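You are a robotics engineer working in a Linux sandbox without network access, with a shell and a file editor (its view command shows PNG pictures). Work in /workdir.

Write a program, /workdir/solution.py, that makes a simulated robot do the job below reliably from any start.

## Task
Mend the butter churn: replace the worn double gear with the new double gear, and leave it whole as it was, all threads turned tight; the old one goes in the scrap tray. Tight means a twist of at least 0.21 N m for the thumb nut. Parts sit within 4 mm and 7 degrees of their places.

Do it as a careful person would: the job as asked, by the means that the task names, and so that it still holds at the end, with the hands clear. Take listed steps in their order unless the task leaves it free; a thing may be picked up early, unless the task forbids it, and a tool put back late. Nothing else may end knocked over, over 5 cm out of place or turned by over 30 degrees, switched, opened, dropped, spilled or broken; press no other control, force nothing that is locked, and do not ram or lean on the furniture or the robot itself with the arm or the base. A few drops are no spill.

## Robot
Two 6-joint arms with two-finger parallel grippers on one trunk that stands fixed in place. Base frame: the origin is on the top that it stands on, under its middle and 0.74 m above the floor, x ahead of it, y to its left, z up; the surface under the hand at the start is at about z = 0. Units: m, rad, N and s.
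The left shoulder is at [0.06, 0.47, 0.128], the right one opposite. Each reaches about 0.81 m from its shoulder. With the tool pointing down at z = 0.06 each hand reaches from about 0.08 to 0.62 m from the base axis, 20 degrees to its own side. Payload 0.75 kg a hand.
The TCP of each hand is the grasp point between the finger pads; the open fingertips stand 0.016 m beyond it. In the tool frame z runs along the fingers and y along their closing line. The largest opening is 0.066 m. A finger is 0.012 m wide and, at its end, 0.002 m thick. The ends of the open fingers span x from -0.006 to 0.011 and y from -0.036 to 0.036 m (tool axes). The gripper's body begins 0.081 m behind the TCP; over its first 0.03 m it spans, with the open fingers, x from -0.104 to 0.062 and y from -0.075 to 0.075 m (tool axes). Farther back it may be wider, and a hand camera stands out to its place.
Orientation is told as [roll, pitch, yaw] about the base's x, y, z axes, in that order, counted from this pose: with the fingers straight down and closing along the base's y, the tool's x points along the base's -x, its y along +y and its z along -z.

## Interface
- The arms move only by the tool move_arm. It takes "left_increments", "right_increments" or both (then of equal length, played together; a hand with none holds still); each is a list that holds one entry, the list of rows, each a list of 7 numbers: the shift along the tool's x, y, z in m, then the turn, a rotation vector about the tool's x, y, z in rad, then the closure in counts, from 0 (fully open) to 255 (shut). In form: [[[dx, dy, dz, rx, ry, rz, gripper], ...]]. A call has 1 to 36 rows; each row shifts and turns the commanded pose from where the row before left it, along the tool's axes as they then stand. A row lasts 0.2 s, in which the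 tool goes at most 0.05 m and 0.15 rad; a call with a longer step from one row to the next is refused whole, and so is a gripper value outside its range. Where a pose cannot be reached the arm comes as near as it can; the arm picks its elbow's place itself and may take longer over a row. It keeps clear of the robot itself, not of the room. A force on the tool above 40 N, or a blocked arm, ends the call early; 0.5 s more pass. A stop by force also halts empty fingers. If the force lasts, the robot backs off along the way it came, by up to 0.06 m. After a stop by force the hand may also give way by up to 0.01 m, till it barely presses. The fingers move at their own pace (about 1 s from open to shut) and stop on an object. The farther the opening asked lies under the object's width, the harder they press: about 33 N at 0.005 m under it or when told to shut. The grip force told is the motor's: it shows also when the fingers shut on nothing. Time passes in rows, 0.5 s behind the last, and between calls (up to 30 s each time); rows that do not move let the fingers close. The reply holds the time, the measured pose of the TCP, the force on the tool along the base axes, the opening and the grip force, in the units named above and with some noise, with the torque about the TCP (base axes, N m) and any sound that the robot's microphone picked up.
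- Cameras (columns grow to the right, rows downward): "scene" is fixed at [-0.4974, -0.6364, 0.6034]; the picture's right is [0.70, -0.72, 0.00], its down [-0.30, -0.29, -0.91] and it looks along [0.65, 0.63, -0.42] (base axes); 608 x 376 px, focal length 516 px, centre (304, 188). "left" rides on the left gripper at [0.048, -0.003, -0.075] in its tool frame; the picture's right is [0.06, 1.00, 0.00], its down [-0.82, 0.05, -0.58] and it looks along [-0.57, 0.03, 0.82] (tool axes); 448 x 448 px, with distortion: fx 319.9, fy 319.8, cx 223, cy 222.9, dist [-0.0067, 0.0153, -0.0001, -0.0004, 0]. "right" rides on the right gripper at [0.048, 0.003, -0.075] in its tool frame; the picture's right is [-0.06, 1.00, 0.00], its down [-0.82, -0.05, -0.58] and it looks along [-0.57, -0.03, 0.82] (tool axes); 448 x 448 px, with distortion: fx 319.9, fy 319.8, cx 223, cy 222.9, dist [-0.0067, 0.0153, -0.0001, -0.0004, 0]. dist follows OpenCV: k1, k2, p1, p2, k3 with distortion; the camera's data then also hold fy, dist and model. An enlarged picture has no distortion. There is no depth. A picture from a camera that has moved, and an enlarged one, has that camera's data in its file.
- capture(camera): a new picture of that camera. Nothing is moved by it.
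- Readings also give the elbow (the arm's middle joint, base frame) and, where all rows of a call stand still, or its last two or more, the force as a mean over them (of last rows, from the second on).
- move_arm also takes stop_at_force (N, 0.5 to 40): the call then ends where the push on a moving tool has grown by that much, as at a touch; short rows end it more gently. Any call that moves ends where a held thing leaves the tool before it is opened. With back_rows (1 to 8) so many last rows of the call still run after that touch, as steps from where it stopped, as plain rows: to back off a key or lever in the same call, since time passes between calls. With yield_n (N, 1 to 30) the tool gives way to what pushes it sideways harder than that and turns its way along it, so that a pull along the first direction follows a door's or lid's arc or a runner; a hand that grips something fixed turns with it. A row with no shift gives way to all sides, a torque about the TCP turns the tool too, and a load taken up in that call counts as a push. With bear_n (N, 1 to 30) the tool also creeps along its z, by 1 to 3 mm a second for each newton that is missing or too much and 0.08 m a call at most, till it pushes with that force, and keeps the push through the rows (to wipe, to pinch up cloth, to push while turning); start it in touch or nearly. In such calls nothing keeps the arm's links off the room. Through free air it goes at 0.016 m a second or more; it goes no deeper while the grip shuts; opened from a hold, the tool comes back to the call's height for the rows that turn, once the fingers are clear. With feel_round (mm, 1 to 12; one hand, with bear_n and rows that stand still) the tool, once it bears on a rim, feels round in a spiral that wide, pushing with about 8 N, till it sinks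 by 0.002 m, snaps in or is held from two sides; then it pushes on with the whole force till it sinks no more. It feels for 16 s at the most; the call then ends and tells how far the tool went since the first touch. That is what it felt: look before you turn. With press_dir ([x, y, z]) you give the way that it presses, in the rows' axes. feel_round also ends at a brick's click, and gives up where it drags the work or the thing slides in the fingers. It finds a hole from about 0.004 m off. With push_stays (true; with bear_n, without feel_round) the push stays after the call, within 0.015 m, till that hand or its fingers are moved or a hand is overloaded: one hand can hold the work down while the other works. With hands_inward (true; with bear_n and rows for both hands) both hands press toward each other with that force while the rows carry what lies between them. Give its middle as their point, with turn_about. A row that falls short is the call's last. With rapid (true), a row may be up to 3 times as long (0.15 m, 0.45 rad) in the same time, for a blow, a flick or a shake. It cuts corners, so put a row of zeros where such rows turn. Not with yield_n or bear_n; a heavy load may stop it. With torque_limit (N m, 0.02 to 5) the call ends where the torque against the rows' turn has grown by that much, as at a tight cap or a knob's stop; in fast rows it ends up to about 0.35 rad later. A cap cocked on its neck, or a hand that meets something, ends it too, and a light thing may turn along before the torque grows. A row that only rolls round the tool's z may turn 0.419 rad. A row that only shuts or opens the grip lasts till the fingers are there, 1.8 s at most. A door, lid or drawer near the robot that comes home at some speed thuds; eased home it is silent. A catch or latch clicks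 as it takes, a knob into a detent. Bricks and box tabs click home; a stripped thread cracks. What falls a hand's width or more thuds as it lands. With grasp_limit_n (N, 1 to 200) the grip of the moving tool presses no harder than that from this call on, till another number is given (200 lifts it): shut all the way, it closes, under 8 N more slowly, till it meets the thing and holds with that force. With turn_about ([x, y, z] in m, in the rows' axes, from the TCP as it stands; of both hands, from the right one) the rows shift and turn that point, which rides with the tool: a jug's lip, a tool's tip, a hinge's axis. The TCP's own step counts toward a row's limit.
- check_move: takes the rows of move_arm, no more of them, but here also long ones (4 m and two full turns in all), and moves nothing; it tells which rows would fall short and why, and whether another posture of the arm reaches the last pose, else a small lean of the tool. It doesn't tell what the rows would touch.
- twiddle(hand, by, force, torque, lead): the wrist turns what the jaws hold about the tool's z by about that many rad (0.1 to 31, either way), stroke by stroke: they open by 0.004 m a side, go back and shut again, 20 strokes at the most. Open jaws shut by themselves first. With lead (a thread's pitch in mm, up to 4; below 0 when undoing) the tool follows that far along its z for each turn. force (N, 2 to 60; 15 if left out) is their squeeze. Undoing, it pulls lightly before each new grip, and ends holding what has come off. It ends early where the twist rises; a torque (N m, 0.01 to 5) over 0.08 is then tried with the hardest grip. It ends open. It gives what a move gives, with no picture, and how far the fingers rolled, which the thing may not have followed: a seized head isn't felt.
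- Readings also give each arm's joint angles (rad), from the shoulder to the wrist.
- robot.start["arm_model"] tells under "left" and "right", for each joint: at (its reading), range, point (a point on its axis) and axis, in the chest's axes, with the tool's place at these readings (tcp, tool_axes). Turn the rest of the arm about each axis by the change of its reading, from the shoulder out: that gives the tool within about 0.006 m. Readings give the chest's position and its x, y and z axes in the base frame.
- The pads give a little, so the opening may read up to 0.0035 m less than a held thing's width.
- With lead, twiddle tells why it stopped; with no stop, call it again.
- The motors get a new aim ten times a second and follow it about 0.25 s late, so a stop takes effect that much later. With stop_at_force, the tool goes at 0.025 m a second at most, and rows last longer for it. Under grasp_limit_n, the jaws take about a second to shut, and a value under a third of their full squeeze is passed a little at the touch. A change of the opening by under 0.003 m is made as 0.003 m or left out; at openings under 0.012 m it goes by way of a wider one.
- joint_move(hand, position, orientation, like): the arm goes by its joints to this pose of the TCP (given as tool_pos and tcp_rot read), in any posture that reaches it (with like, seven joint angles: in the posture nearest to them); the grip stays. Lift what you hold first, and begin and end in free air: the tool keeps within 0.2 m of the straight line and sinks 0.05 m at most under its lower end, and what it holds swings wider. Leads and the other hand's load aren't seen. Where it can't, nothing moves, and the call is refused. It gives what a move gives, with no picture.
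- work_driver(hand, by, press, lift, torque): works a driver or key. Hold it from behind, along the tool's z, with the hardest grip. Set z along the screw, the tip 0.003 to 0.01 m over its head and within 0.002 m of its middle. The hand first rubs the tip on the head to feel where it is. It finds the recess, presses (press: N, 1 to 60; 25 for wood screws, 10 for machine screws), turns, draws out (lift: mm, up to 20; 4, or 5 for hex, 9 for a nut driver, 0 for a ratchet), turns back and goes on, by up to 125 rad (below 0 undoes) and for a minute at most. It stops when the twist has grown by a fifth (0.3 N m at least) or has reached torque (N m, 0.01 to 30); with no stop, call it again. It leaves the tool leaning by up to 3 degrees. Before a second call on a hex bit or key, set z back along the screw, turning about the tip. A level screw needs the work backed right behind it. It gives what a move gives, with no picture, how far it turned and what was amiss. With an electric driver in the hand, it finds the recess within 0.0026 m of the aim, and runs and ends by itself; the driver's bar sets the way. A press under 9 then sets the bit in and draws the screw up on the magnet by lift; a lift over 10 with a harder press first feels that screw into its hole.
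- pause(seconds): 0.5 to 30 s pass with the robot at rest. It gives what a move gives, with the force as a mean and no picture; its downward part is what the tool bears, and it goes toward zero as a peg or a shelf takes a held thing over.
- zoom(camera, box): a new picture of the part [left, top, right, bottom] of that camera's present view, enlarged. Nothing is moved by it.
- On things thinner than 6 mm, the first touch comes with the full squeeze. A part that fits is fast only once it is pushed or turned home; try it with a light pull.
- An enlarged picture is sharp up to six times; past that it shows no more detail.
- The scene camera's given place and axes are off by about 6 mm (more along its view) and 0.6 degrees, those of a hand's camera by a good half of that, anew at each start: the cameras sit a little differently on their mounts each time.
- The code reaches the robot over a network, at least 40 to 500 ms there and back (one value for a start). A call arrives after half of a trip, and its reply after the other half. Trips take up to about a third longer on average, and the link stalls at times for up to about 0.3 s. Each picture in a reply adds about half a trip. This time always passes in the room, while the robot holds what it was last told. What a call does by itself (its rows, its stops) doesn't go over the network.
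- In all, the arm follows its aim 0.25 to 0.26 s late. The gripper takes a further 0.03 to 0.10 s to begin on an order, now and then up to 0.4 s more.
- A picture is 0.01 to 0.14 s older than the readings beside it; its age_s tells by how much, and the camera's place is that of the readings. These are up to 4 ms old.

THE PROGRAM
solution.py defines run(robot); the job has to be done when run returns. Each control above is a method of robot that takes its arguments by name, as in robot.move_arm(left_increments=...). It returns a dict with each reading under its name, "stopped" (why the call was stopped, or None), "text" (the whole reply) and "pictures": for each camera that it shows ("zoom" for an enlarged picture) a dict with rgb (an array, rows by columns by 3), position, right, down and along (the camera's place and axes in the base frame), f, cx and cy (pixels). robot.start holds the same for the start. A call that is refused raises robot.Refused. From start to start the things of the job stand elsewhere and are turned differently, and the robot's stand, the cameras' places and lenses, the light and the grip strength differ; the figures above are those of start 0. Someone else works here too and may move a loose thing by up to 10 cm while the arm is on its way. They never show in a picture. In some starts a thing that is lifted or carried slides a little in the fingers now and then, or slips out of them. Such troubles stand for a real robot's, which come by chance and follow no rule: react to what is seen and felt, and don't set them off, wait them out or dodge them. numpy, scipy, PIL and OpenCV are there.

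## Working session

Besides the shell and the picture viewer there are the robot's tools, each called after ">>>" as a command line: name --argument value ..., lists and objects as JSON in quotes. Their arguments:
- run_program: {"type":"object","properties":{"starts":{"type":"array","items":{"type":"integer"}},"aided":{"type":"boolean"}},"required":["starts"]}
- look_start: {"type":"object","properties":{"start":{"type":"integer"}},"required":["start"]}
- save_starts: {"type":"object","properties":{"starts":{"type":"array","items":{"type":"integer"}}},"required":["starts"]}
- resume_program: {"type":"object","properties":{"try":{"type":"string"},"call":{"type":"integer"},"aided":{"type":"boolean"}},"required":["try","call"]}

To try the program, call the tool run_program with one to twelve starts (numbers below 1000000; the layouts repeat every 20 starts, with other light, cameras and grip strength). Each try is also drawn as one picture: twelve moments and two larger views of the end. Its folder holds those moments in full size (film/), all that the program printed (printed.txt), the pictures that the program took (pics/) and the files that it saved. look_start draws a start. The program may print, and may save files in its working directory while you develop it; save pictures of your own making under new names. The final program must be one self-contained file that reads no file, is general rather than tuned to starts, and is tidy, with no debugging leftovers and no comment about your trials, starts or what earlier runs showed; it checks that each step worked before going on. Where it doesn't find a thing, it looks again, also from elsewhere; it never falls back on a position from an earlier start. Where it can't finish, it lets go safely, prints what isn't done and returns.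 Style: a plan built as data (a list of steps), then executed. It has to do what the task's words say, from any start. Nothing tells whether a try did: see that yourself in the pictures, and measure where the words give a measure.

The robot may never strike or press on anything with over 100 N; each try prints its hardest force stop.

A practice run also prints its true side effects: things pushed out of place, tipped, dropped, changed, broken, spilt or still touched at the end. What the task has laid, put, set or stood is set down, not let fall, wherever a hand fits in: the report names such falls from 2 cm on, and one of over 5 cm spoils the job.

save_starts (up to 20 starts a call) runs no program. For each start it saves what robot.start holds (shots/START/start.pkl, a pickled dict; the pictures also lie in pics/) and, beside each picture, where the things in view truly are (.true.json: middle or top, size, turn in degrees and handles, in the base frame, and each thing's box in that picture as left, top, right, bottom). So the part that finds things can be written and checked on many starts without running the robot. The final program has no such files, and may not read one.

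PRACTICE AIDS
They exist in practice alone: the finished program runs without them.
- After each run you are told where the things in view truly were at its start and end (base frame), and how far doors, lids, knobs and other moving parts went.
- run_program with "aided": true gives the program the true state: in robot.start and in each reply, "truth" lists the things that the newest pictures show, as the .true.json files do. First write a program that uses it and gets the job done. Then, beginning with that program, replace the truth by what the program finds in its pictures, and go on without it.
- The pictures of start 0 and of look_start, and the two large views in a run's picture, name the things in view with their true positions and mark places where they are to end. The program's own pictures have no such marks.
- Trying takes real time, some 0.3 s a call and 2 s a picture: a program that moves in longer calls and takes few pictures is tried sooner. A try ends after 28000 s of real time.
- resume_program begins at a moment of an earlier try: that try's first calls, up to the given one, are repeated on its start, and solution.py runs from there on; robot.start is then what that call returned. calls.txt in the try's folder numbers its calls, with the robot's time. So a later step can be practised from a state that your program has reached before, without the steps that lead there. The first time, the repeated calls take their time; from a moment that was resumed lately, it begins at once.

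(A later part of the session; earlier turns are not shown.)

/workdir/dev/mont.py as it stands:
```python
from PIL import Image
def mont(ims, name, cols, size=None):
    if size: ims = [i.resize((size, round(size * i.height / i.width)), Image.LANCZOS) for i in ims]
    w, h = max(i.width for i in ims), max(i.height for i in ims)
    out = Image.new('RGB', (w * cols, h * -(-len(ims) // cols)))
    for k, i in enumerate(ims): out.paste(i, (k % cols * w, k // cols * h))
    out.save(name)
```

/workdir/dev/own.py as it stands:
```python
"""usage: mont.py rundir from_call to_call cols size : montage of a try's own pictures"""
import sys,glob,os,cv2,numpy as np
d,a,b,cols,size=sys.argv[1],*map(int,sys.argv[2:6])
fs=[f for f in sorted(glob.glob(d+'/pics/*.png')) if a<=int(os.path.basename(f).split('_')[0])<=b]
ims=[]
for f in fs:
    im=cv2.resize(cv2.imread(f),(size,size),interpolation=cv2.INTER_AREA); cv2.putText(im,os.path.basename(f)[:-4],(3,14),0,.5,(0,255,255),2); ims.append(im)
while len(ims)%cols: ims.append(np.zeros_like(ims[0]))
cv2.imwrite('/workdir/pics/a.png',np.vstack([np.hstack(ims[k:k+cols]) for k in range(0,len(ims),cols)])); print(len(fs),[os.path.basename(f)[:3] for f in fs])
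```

View /workdir/runs/047_start228/film.png

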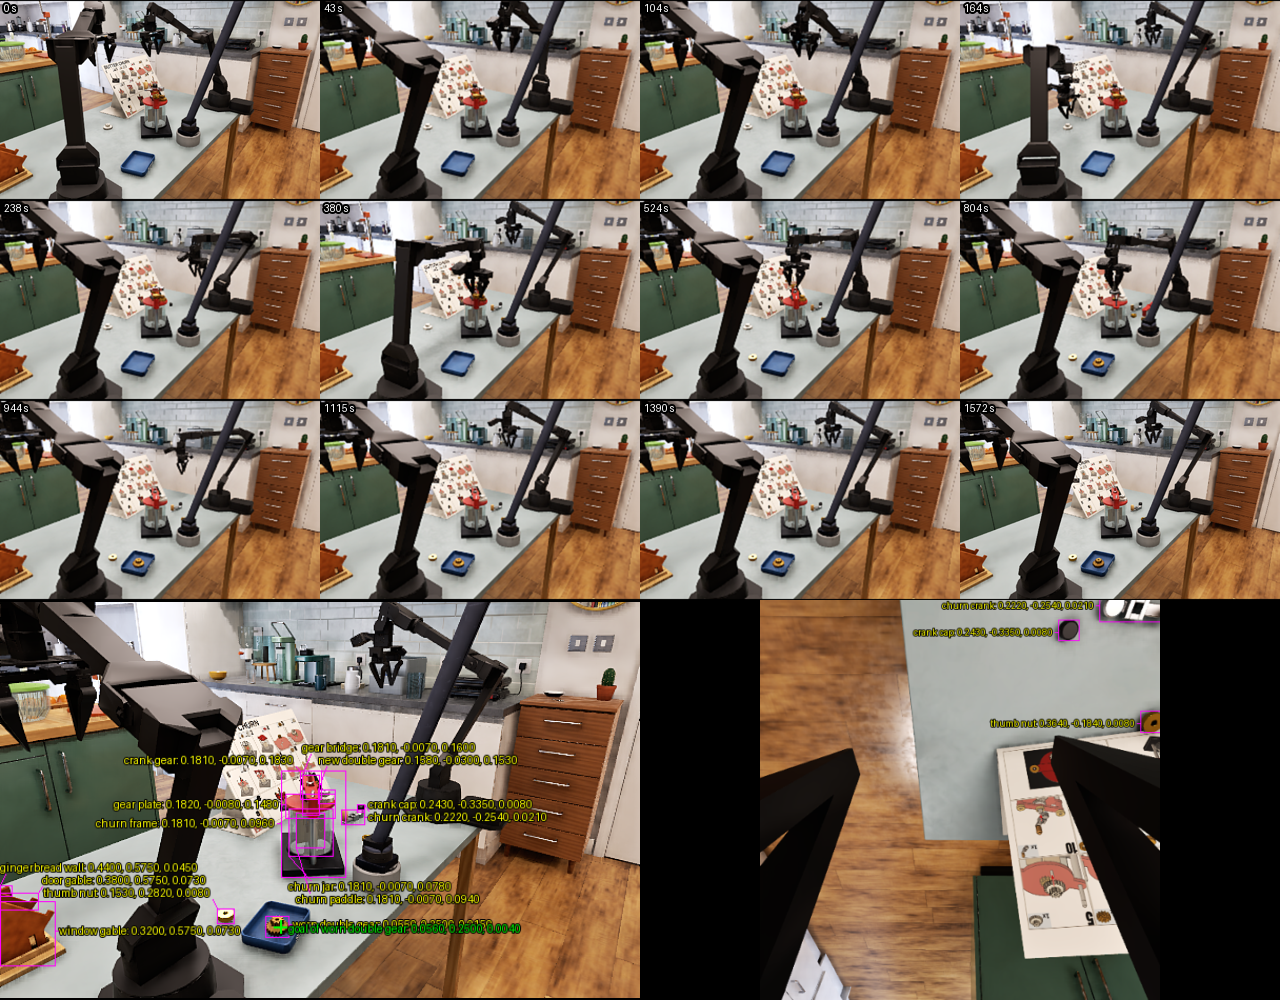

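```bash
cd /workdir && python3 dev/own.py runs/047_start228 380 450 7 224; sed -n 370,450p runs/047_start228/calls.txt | cut -c1-150 | awk '{printf "%s | ", $0} END {print ""}'
```

```text
13 ['386', '389', '396', '399', '408', '410', '417', '421', '429', '432', '440', '443', '446']
370 845.0 s move_arm | 371 846.4 s move_arm | 372 846.7 s capture | 373 848.4 s move_arm | 374 849.6 s move_arm | 375 850.9 s move_arm | 376 852.1 s move_arm | 377 857.1 s move_arm | 378 858.4 s move_arm | 379 860.2 s move_arm | 380 860.5 s capture | 381 870.4 s move_arm | 382 871.5 s move_arm | 383 871.8 s capture | 384 873.2 s move_arm | 385 875.0 s move_arm | 386 876.5 s move_arm | 387 878.4 s move_arm | 388 880.3 s move_arm | 389 882.1 s move_arm | 390 888.1 s move_arm | 391 888.5 s capture | 392 894.0 s move_arm | 393 894.3 s capture | 394 910.2 s move_arm | 395 911.8 s move_arm | 396 912.1 s capture | 397 913.5 s move_arm | 398 915.7 s move_arm | 399 916.9 s move_arm | 400 918.2 s move_arm | 401 920.5 s move_arm | 402 929.0 s move_arm | 403 932.0 s move_arm | 404 933.9 s move_arm | 405 938.5 s move_arm | 406 938.8 s capture | 407 944.4 s move_arm | 408 944.7 s capture | 409 950.5 s move_arm | 410 950.8 s capture | 411 957.3 s move_arm | 412 957.7 s capture | 413 967.0 s move_arm | 414 969.0 s move_arm | 415 969.4 s capture | 416 977.9 s move_arm | 417 978.1 s capture | 418 985.9 s move_arm | 419 986.2 s capture | 420 995.2 s move_arm | 421 997.4 s move_arm | 422 997.7 s capture | 423 1006.1 s move_arm | 424 1006.4 s capture | 425 1014.1 s move_arm | 426 1014.4 s capture | 427 1022.2 s move_arm | 428 1022.6 s capture | 429 1036.6 s move_arm | 430 1036.9 s capture | 431 1057.0 s move_arm | 432 1059.2 s move_arm | 433 1059.5 s capture | 434 1063.2 s move_arm | 435 1063.5 s capture | 436 1066.5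 s move_arm | 437 1066.8 s capture | 438 1071.5 s move_arm | 439 1078.3 s move_arm | 440 1078.6 s capture | 441 1087.9 s move_arm | 442 1093.2 s move_arm | 443 1093.5 s capture | 444 1097.1 s move_arm | 445 1097.3 s capture | 446 1101.2 s move_arm | 447 1101.5 s capture | 448 1109.1 s move_arm | 449 1111.0 s move_arm | 450 1111.3 s capture | 
```

View /workdir/pics/a.png

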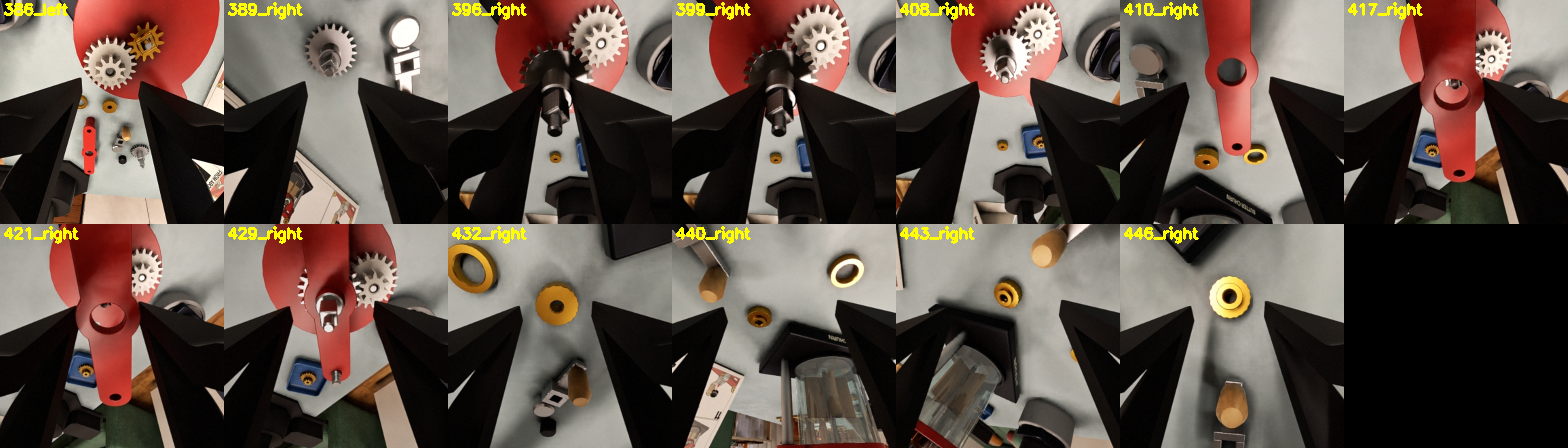

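```bash
cd /workdir && python3 dev/own.py runs/047_start228 447 540 7 224
```

```text
35 ['456', '459', '461', '463', '466', '468', '470', '474', '476', '478', '480', '482', '486', '488', '490', '493', '496', '498', '500', '503', '506', '508', '510', '512', '514', '516', '518', '521', '523', '525', '528', '531', '533', '536', '538']
```

View /workdir/pics/a.png

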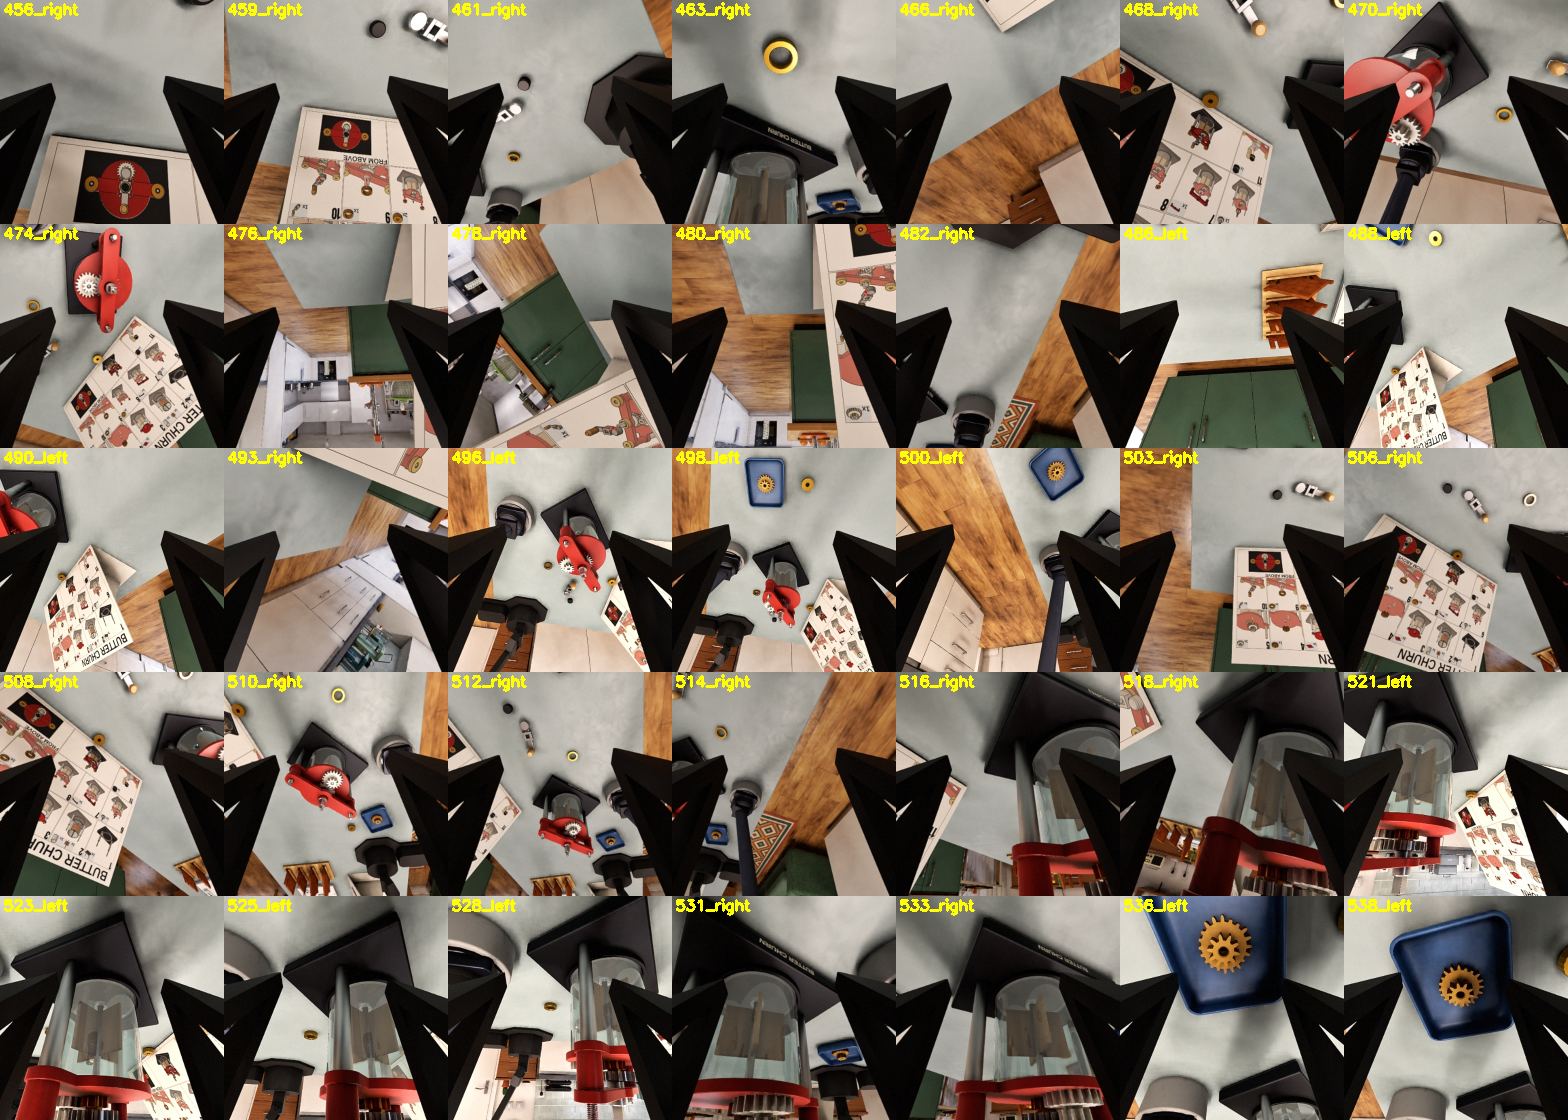

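View /workdir/runs/047_start225/film.png

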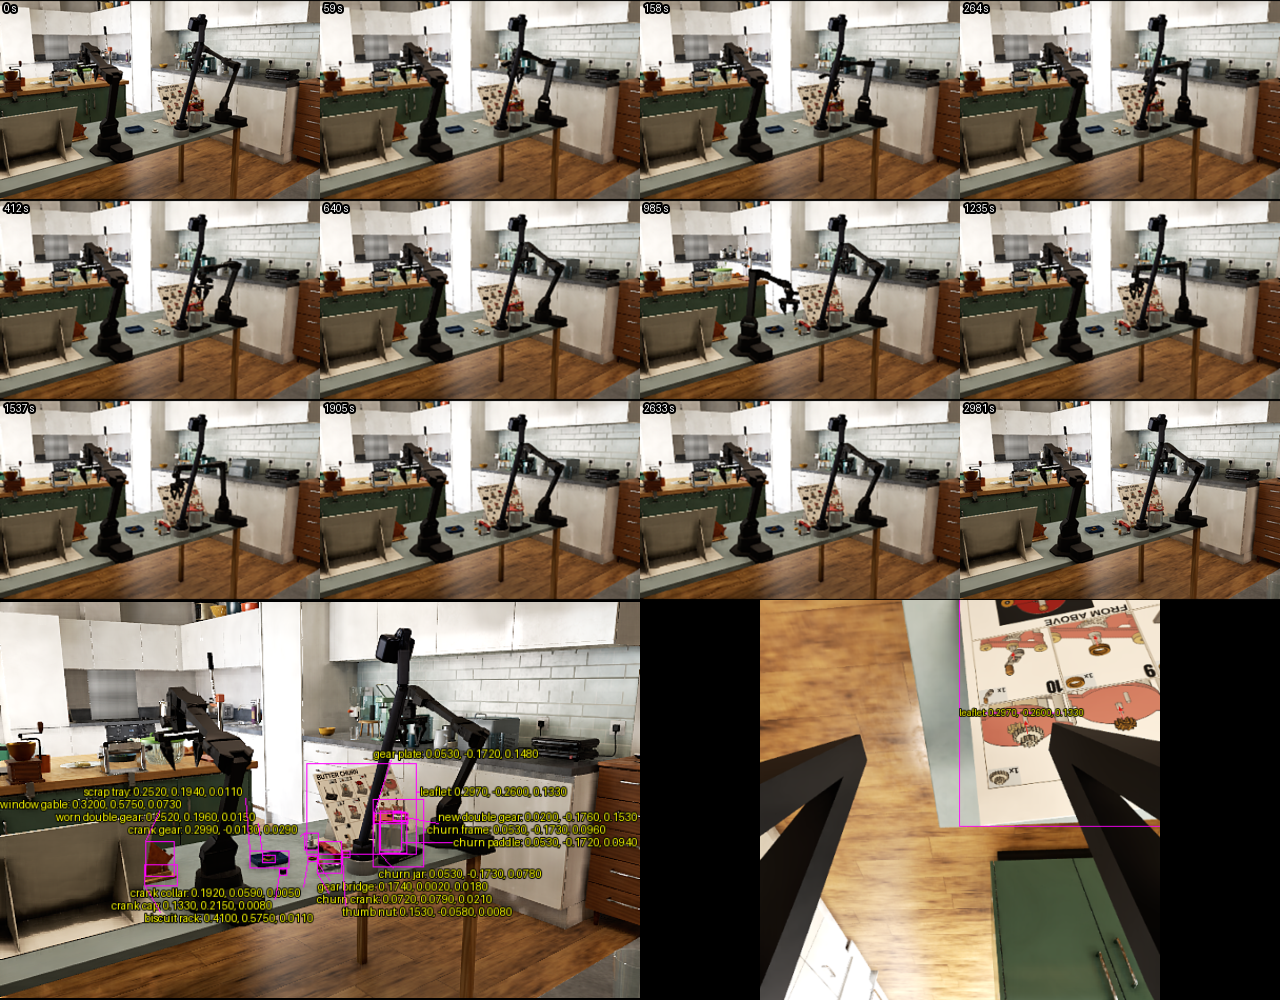

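View /workdir/runs/047_start220/film.png

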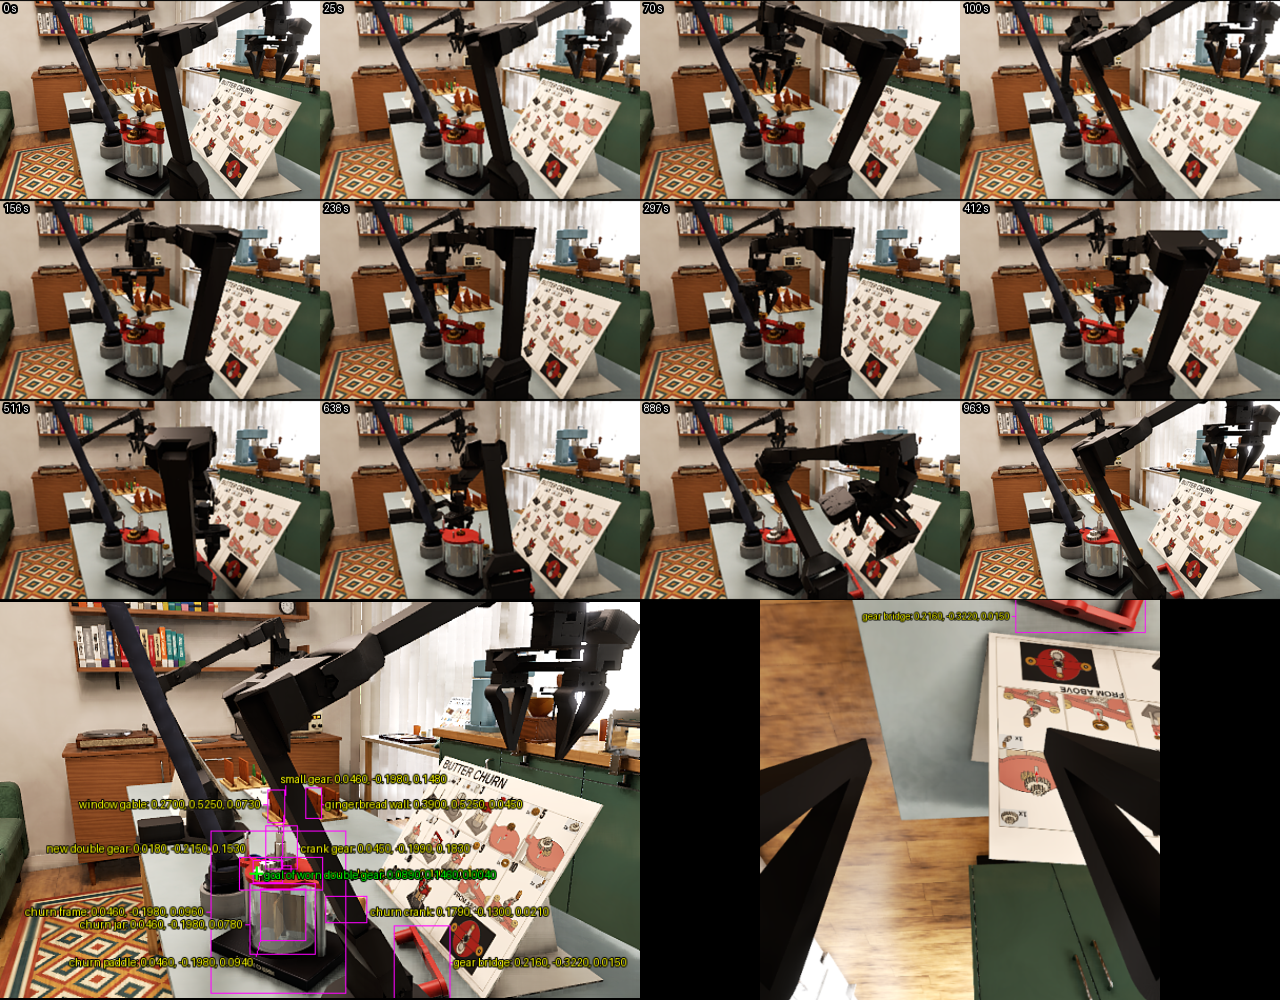

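```bash
cd /workdir && cat dev/dev.py; cat dev/p0.py; ls runs/047_start220/pics/*.png | tail -30 | xargs -n1 basename | tr '\n' ' '; tail -n 50 runs/047_start220/calls.txt | awk '{printf "%s | ", $0} END {print ""}'
```

```text
# ================================================================ DEV
import pickle, time, os, sys, traceback
from copy import copy
from PIL import Image
np.set_printoptions(precision=2, suppress=True, linewidth=200)
LOG, MOVES, DEV = [], [], dict(step='', job=None)
def dump(): pickle.dump(LOG, open('log.pkl', 'wb')); pickle.dump(MOVES, open('moves.pkl', 'wb'))
def notes(r): return [l for l in r['text'].split('\n') if not l.startswith(('left_', 'right_', 'chest', 'clock', 'truth')) and 'joints allow' not in l]
def truth(r, name): return [x for x in r.get('truth', []) if x['name'] == name]
def mmdeg(d): return np.r_[d[:3] * 1e3, np.degrees(d[3:])]
def caller(k=2):
    f = sys._getframe(k); names = []
    while f and len(names) < 3 and f.f_code.co_name not in ('carry_out', 'run2'):
        if not f.f_code.co_name.startswith(('_', '<')) and f.f_code.co_name not in ('follow',): names.append(f.f_code.co_name)
        f = f.f_back
    return '<'.join(names)
_send = Hand.send
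def _logged(self, rows, **how):
    e = dict(side=self.side, q0=self.q.copy(), aim=self.aim.copy(), sag=self.sag.copy(), rows=np.array(rows), how=how, bias=self.bias.copy(), who=caller(), step=DEV['step'])
    try: ok = _send(self, rows, **how)
    except Failed:
        print('    LOST #%d' % self.robot._n, self.T[:3, 3] * 1e3, self.opening, notes(self.reply)); raise
    r = self.reply
    e.update(q=self.q.copy(), ok=ok, t=r['clock'], F=self.reading('contact_force'), M=self.reading('moment'), w=self.opening); MOVES.append(e)
    miss = mmdeg(gap(self.T, DEV.pop('goal'))) if 'goal' in DEV else ''
    n = ' | '.join(x[:110] for x in notes(r) if not x.startswith('stops so far')).replace('the force on the tool changed by as much as was asked; the commanded pose now lie', 'F')
    print('    %s #%d t%.0f %s p' % (self.side[0], self.robot._n, r['clock'], e['who']), self.T[:3, 3] * 1e3, 'r%.2f' % self.q[5], 'miss', miss, 'F', e['F'], 'Mz %.2f w%.1f' % (e['M'][2], self.opening * 1e3), n)
    return ok
Hand.send = _logged
_twist = Hand.twist
def _tw(self, *a):
    g = self.reading('grip_force'); ok = _twist(self, *a); print('    TWIST', a[0], ok, 'grip', g, notes(self.reply), 'yaws', [x['yaw'] for n in ('thumb nut', 'gear bridge') for x in truth(self.reply, n)]); return ok
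Hand.twist = _tw
_follow = Hand.follow
def _f(self, path, *a, **k):
    DEV['goal'] = self.forward(path[-1]); return _follow(self, path, *a, **k)
Hand.follow = _f
def state(job):
    nm = lambda on: None if on is None else getattr(on, 'name', None) or on.side
    return dict(v=2, hands=[{k: copy(getattr(h, k)) for k in ('bias', 'mount', 'balance', 'aim', 'sag', 'closure', 'q', 'opening', 'hold')} for h in job.hands],
                extra={n: (t.missing, (t.grip.T, t.grip.width, t.grip.proper) if isinstance(t, Part) else None) for n, t in job.things.items()},
                things={n: (nm(t.on), copy(t.place)) for n, t in job.things.items()}, room={k: getattr(job.room, k).copy() for k in ('bare', 'table', 'strange')}, busy=nm(job.busy), reserved={p.name: T.copy() for p, T in job.reserved.items()})
def restore(job, s, pose_too=False):
    if 'v' not in s:
        s['v'] = 1
        for k in ('bias', 'aim', 'sag', 'q'): s['hands'][0][k][5] *= -1
    if s['v'] == 1:
        s['v'] = 2; sh = pose([.6e-3, 0, 0])
        for d in s['hands']: d['mount'] = sh @ d['mount']; d['bias'][6] -= .6e-3
        for n, (on, place) in s['things'].items():
            if on in ('left', 'right'): s['things'][n] = (on, sh @ place)
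    for n, (missing, g) in s.get('extra', {}).items():
        job.things[n].missing = missing
        if g: job.things[n].grip = Grip(*g)
    by = lambda n: None if n is None else job.things.get(n) or job.hands[n == 'right']
    for h, d in zip(job.hands, s['hands']):
        for k, v in d.items():
            if pose_too or k not in ('q', 'opening'): setattr(h, k, copy(v))
    for n, (on, place) in s['things'].items():
        job.things[n].on, job.things[n].place = by(on), copy(place)
    for k, v in s.get('room', {}).items(): setattr(job.room, k, v.copy())
    job.busy = by(s['busy']); job.reserved = {by(n): T for n, T in s.get('reserved', {}).items()}
_call = Hand.call
def _c(self, control, **a):
    r = _call(self, control, **a)
    if control == 'capture': DEV['truth'] = r.get('truth', [])
    return r
Hand.call = _c
_look = Hand.look
def _l(self):
    v = _look(self); v.no = len(LOG); s = state(DEV['job']); s.pop('room')
    LOG.append(dict(tag=DEV['step'], who=caller(), side=self.side, rgb=v.rgb, T=v.T, focal=v.focal, centre=v.centre, lens=v.lens, fingers=[T for _, T in v.fingers], q=v.q, state=s, fits=[], call=self.robot._n, truth=DEV.get('truth')))
    return v
Hand.look = _l
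_see = Scene.see
def _s(self, view, thing):
    before = thing.T.copy(); DEV['fits'] = []; ok = _see(self, view, thing)
    if DEV.get('quiet'): return ok
    print('  see[%d]' % view.no, thing.name, ok, ' '.join('%.2f/%d' % (m.score, m.count) for m in DEV['fits']), 'change', mmdeg(gap(thing.T, before, PLATE.middle if thing is self.churn else (0, 0, 0))),
          *(('place', mmdeg(gap(thing.place, getattr(thing, 'seat', np.eye(4))))) if thing.on is self.churn else ('tilt %.1f z %.1f' % (tilt_of(thing.T) / DEG, thing.T[2, 3] * 1e3),)))
    LOG[view.no]['fits'].append((thing.name, thing.T.copy(), ok)); return ok
Scene.see = _s
_nt = Scene.note_turns
def _n(self, view):
    before = {t: t.place.copy() for t in self.group(self.churn) if len(t.turns) > 1}; _nt(self, view); DEV['fits'] = []
    for t, P in before.items():
        d = yaw_of(inv(P) @ t.place) / DEG
        if abs(d) > 2.5 and not DEV.get('quiet'): print('  turned', t.name, '%.1f' % d)
Scene.note_turns = _n
_match, _search = match, search
def match(*a, **k):
    m = _match(*a, **k)
    if not DEV.get('in'): DEV.setdefault('fits', []).append(m)
    return m
def search(*a, **k):
    DEV['in'] = True; m = _search(*a, **k); DEV['in'] = False; DEV.setdefault('fits', []).append(m); return m
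_rec = Scene.recognise
_recc = Scene.recognise_churn
Scene.recognise_churn = lambda self, view, spot, yaws: _r(self, view, self.churn, spot, yaws)
def _r(self, view, thing, spot, yaws=None):
    if thing is self.churn and yaws is None: return _rec(self, view, thing, spot)
    DEV['fits'] = []; res = _rec(self, view, thing, spot) if yaws is None else _recc(self, view, spot, yaws)
    f = res if yaws is not None else max(res or DEV['fits'], key=lambda m: m.evidence)
    if DEV.get('quiet'): return res
    print('  recognise[%d]' % view.no, thing.name, spot * 1e3, ' '.join('%.2f/%d' % (m.score, m.count) for m in DEV['fits']), f.T[:3, 3] * 1e3, 'yaw %.1f tilt %.1f' % (yaw_of(f.T) / DEG, tilt_of(f.T) / DEG), len(res) if yaws is None else '')
    LOG[view.no]['fits'].append((thing.name, f.T.copy(), f.score > KNOWN)); return res
Scene.recognise = _r
def draw(view, items, others=(), scale=1):
    im = cv2.resize(view.rgb, None, fx=scale, fy=scale, interpolation=cv2.INTER_CUBIC)
    for k, it in enumerate(items):
        P, _ = view.edges([it], [x for j, x in enumerate(items) if j != k] + list(others), 3.0)
        for u, v in (view.project(P) + .5) * scale - .5:
            cv2.circle(im, (int(round(u * 16)), int(round(v * 16))), 8, [(0, 255, 0), (0, 255, 255), (255, 0, 255), (0, 0, 255), (255, 255, 0)][k % 5], -1, cv2.LINE_AA, 4)
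    return im
_Job_init = Job.__init__
def _ji(self, robot):
    _Job_init(self, robot); DEV['job'] = self
    if RESUME:
        restore(self, pickle.load(open(RESUME, 'rb')))
Job.__init__ = _ji
_carry = carry_out
def carry_out(job, *step):
    DEV['step'] = ' '.join(step); t = time.time(); c = time.process_time(); n = job.hands[0].robot._n
    pickle.dump(state(job), open('state_%04d.pkl' % n, 'wb'))
    print('==', DEV['step'], 'from call', n)
    ok = _carry(job, *step); print('   done', ok, 'real %.0f cpu %.0f' % (time.time() - t, time.process_time() - c))
    if step[0] == 'look_round': print('bias', *[np.r_[np.degrees(h.bias[:6]), mmdeg(h.bias[6:])] for h in job.hands], *[(n, t.T[:3, 3] * 1e3, round(yaw_of(t.T) / DEG)) for n, t in job.things.items() if t.on is None and t.place is not None], sep='\n   ')
    pickle.dump(state(job), open('state_%04d.pkl' % job.hands[0].robot._n, 'wb')); dump(); return ok
RESUME = None
_run = run
class Tee:
    def __init__(s, f): s.f = f
    def write(s, x): s.f.write(x); s.f.flush()
    def flush(s): pass
def run(robot):
    sys.stdout = Tee(open('out.txt', 'w'))
    if RESUME: robot.start = dict(robot.start, pictures=pickle.load(open(os.path.dirname(RESUME) + '/start.pkl', 'rb'))['pictures'])
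    pickle.dump(dict(robot.start), open('start.pkl', 'wb'))
    try: _run(robot)
    except Exception: traceback.print_exc(file=sys.stdout); raise
    finally:
        dump(); sys.stdout = sys.__stdout__
        print(''.join(l for l in open('out.txt') if not l.startswith((' ', '==', 'bias', 'PINCH', 'DOWN', 'FOUND', 'DROP')) and 'forced' not in l)[-300:])

277_right.png 279_right.png 286_right.png 291_right.png 293_right.png 301_right.png 306_right.png 308_right.png 315_right.png 320_right.png 323_left.png 331_left.png 336_left.png 340_right.png 346_right.png 349_right.png 358_right.png 361_right.png 371_right.png 374_right.png 383_right.png 386_right.png 394_right.png 400_right.png 405_right.png 411_right.png 417_right.png 422_right.png 428_right.png 433_right.png 340 705.2 s capture | 341 710.9 s move_arm | 342 711.1 s capture | 343 712.5 s move_arm | 344 714.2 s move_arm | 345 715.3 s move_arm | 346 717.0 s move_arm | 347 719.2 s move_arm | 348 720.9 s move_arm | 349 725.4 s move_arm | 350 725.6 s capture | 351 737.6 s move_arm | 352 741.3 s move_arm | 353 749.6 s move_arm | 354 753.9 s move_arm | 355 754.0 s capture | 356 766.1 s move_arm | 357 770.0 s move_arm | 358 778.2 s move_arm | 359 782.3 s move_arm | 360 782.5 s capture | 361 794.7 s move_arm | 362 798.4 s move_arm | 363 806.6 s move_arm | 364 810.9 s move_arm | 365 811.1 s capture | 366 828.8 s move_arm | 367 832.5 s move_arm | 368 840.8 s move_arm | 369 844.9 s move_arm | 370 845.0 s capture | 371 857.1 s move_arm | 372 861.0 s move_arm | 373 869.3 s move_arm | 374 873.6 s move_arm | 375 873.8 s capture | 376 886.1 s move_arm | 377 890.0 s move_arm | 378 898.2 s move_arm | 379 902.5 s move_arm | 380 902.7 s capture | 381 914.8 s move_arm | 382 918.7 s move_arm | 383 926.9 s move_arm | 384 931.2 s move_arm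 | 385 931.4 s capture | 386 943.8 s move_arm | 387 947.5 s move_arm | 388 955.5 s move_arm | 389 963.4 s move_arm | 
```

```bash
cd /workdir && ls runs/047_start225/pics/*.png | xargs -n1 basename | tr '\n' ' ' | sed 's/_right.png/R/g; s/_left.png/L/g'; python3 dev/own.py runs/047_start225 470 680 9 176
```

```text
000L 000R 000_scene.png 002L 005L 007L 010L 012L 015L 019R 022R 024R 027R 029R 032R 035R 038R 041R 043R 049L 051L 055L 057L 060L 062L 065L 068L 072R 081R 086R 089R 098R 104R 106R 115R 120R 123R 129R 137R 145R 155R 162R 172R 180R 190R 201R 206R 208R 215R 222R 232R 242R 249R 254R 260R 267R 274R 285R 287R 292L 302L 305L 309R 316R 325L 327L 331L 341L 345L 352L 354L 357L 363L 369L 372R 379R 385R 387R 394R 399R 401R 410R 415R 419L 430L 435L 438R 447R 450R 461R 463R 468L 470L 472L 475R 478L 481L 484R 486R 489L 493R 496L 499L 503R 506L 508L 512R 515R 519L 522L 524L 527L 529L 532L 535R 538L 540L 543R 546R 549L 552R 555L 558L 561R 564L 566L 570R 573R 577L 579L 582L 585L 589L 591L 593L 596R 599L 601L 605R 607R 610L 613L 616R 619L 623L 626R 629L 631L 635R 639L 643R 647L 650R 653L 657L 660R 662R 664R 667L 670R 672R 676L 678L 681R 684L 686L 688L 690L 692L 694L 697L 699L 702R 705L 709R 712R 714R 716R 719L 723R 725R 727R 730L 733R 735R 737R 739R 741R 745L 750R 752R 754R 756R 758R 760R 762R 764R 767L 769L 771L 773L 775L 779R 782L 784L 787R 789R 792L 795R 798L 800L 805R 808L 810L 814R 816R 820L 823R 826L 828L 833R 838L 71 ['470', '472', '475', '478', '481', '484', '486', '489', '493', '496', '499', '503', '506', '508', '512', '515', '519', '522', '524', '527', '529', '532', '535', '538', '540', '543', '546', '549', '552', '555', '558', '561', '564', '566', '570', '573', '577', '579', '582', '585', '589', '591', '593', '596', '599', '601', '605', '607', '610', '613', '616', '619',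 '623', '626', '629', '631', '635', '639', '643', '647', '650', '653', '657', '660', '662', '664', '667', '670', '672', '676', '678']
```

View /workdir/pics/a.png

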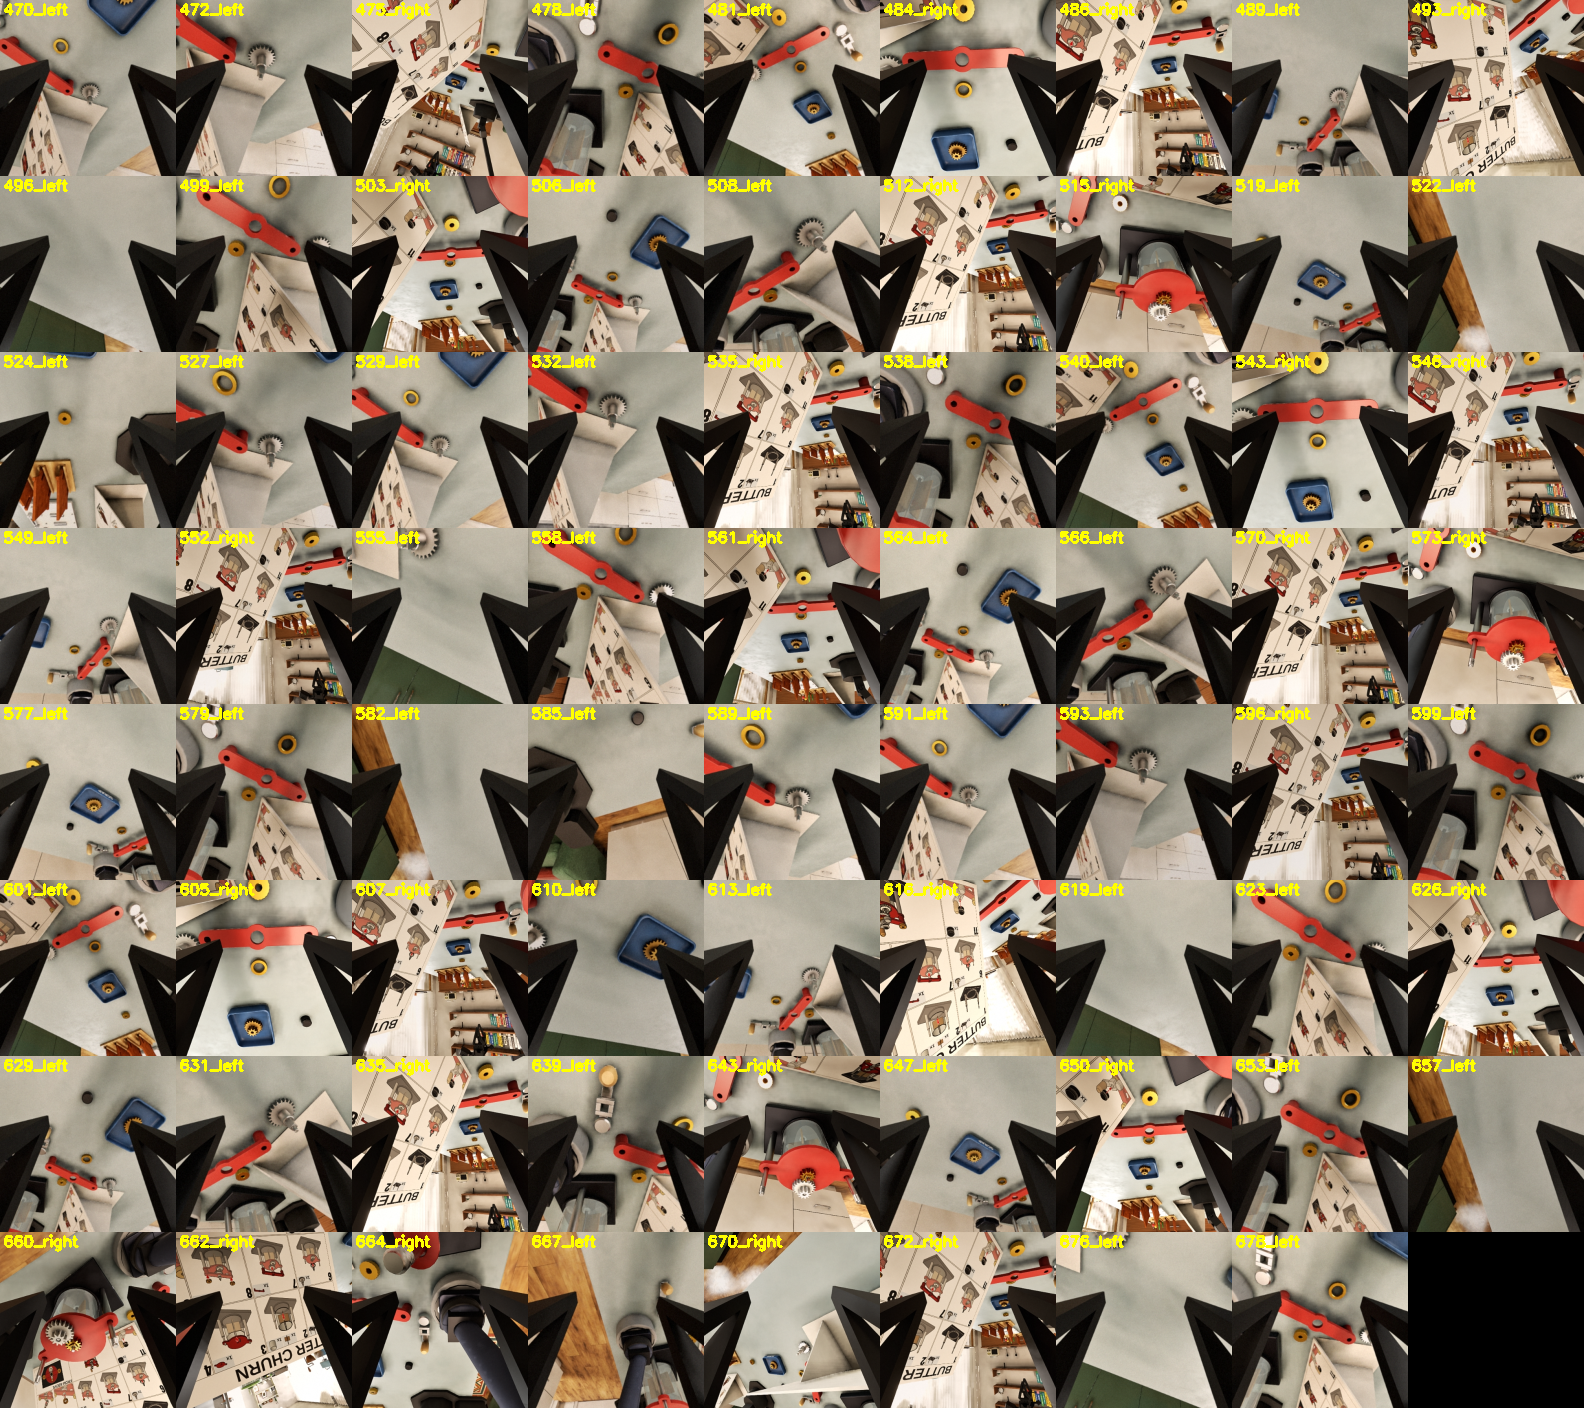

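```bash
cd /workdir && python3 dev/own.py runs/047_start225 369 472 6 264; cat dev/t28.py | head -80; cat runs/047_start225/pics/472_left.json
```

```text
21 ['369', '372', '379', '385', '387', '394', '399', '401', '410', '415', '419', '430', '435', '438', '447', '450', '461', '463', '468', '470', '472']
"""dry runs: how far from the edge the parts are parked"""
exec(open('/workdir/dev/sim.py').read().split("if __name__=='__main__'")[0])
_park=Job.park
def park(self,hand,part,taker=None):
    _park(self,hand,part,taker)
    PK.append('%s %.0f/%.0f'%(part.name.split()[0][:5]+part.name.split()[-1][0]*(' ' in part.name),self.room.at(self.room.inland,part.middle)*100,min(length((part.middle-h.shoulder)[:2]) for h in self.hands)*100))
Job.park=park
PK=[]
_cg=Planner.choose_goal
def cg(self,hand,part,grip,goals):
    g=_cg(self,hand,part,grip,goals)
    c=self.judge(hand,part,goals)(grip)[1]
    if g is not None and c<.008: PK.append('<goal %s %.0f>'%(part.name,c*1e3))
    return g
Planner.choose_goal=cg
_rf=Job.reach_for
def rf(self,part,*a,**k):
    hand=_rf(self,part,*a,**k); c=self.judge(hand,part,[part.T])(part.grip)[1]
    if c<.008: PK.append('<here %s %.0f>'%(part.name,c*1e3))
    return hand
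Job.reach_for=rf
def one(d):
    import io,contextlib
    PK.clear(); b=io.StringIO()
    with contextlib.redirect_stdout(b): im=dry(d)
    t=b.getvalue()
    print(d[-12:],'FAIL '+t.split('FAIL')[1].strip() if 'FAIL' in t else 'ok', re.findall(r'\[\d+, \d+\]',t),re.findall(r'\[route[^\]]*\]',t),' '.join(PK),flush=True)
    return im
import re
if __name__=='__main__':
    from multiprocessing import Pool
    ims=Pool(2).map(one,sys.argv[1:],1)
    save([i[40:460,100:720] for i in ims],4,465,'/workdir/pics/b.png')
{"position": [0.2459, 0.1143, 0.176], "right": [0.8844, 0.464, 0.0521], "down": [0.2683, -0.5961, 0.7567], "along": [0.3821, -0.6553, -0.6517], "f": 319.9, "cx": 223.0, "cy": 222.9, "fy": 319.8, "dist": [-0.0067, 0.0153, -0.0001, -0.0004, 0], "model": "radial", "age_s": 0.034}
```

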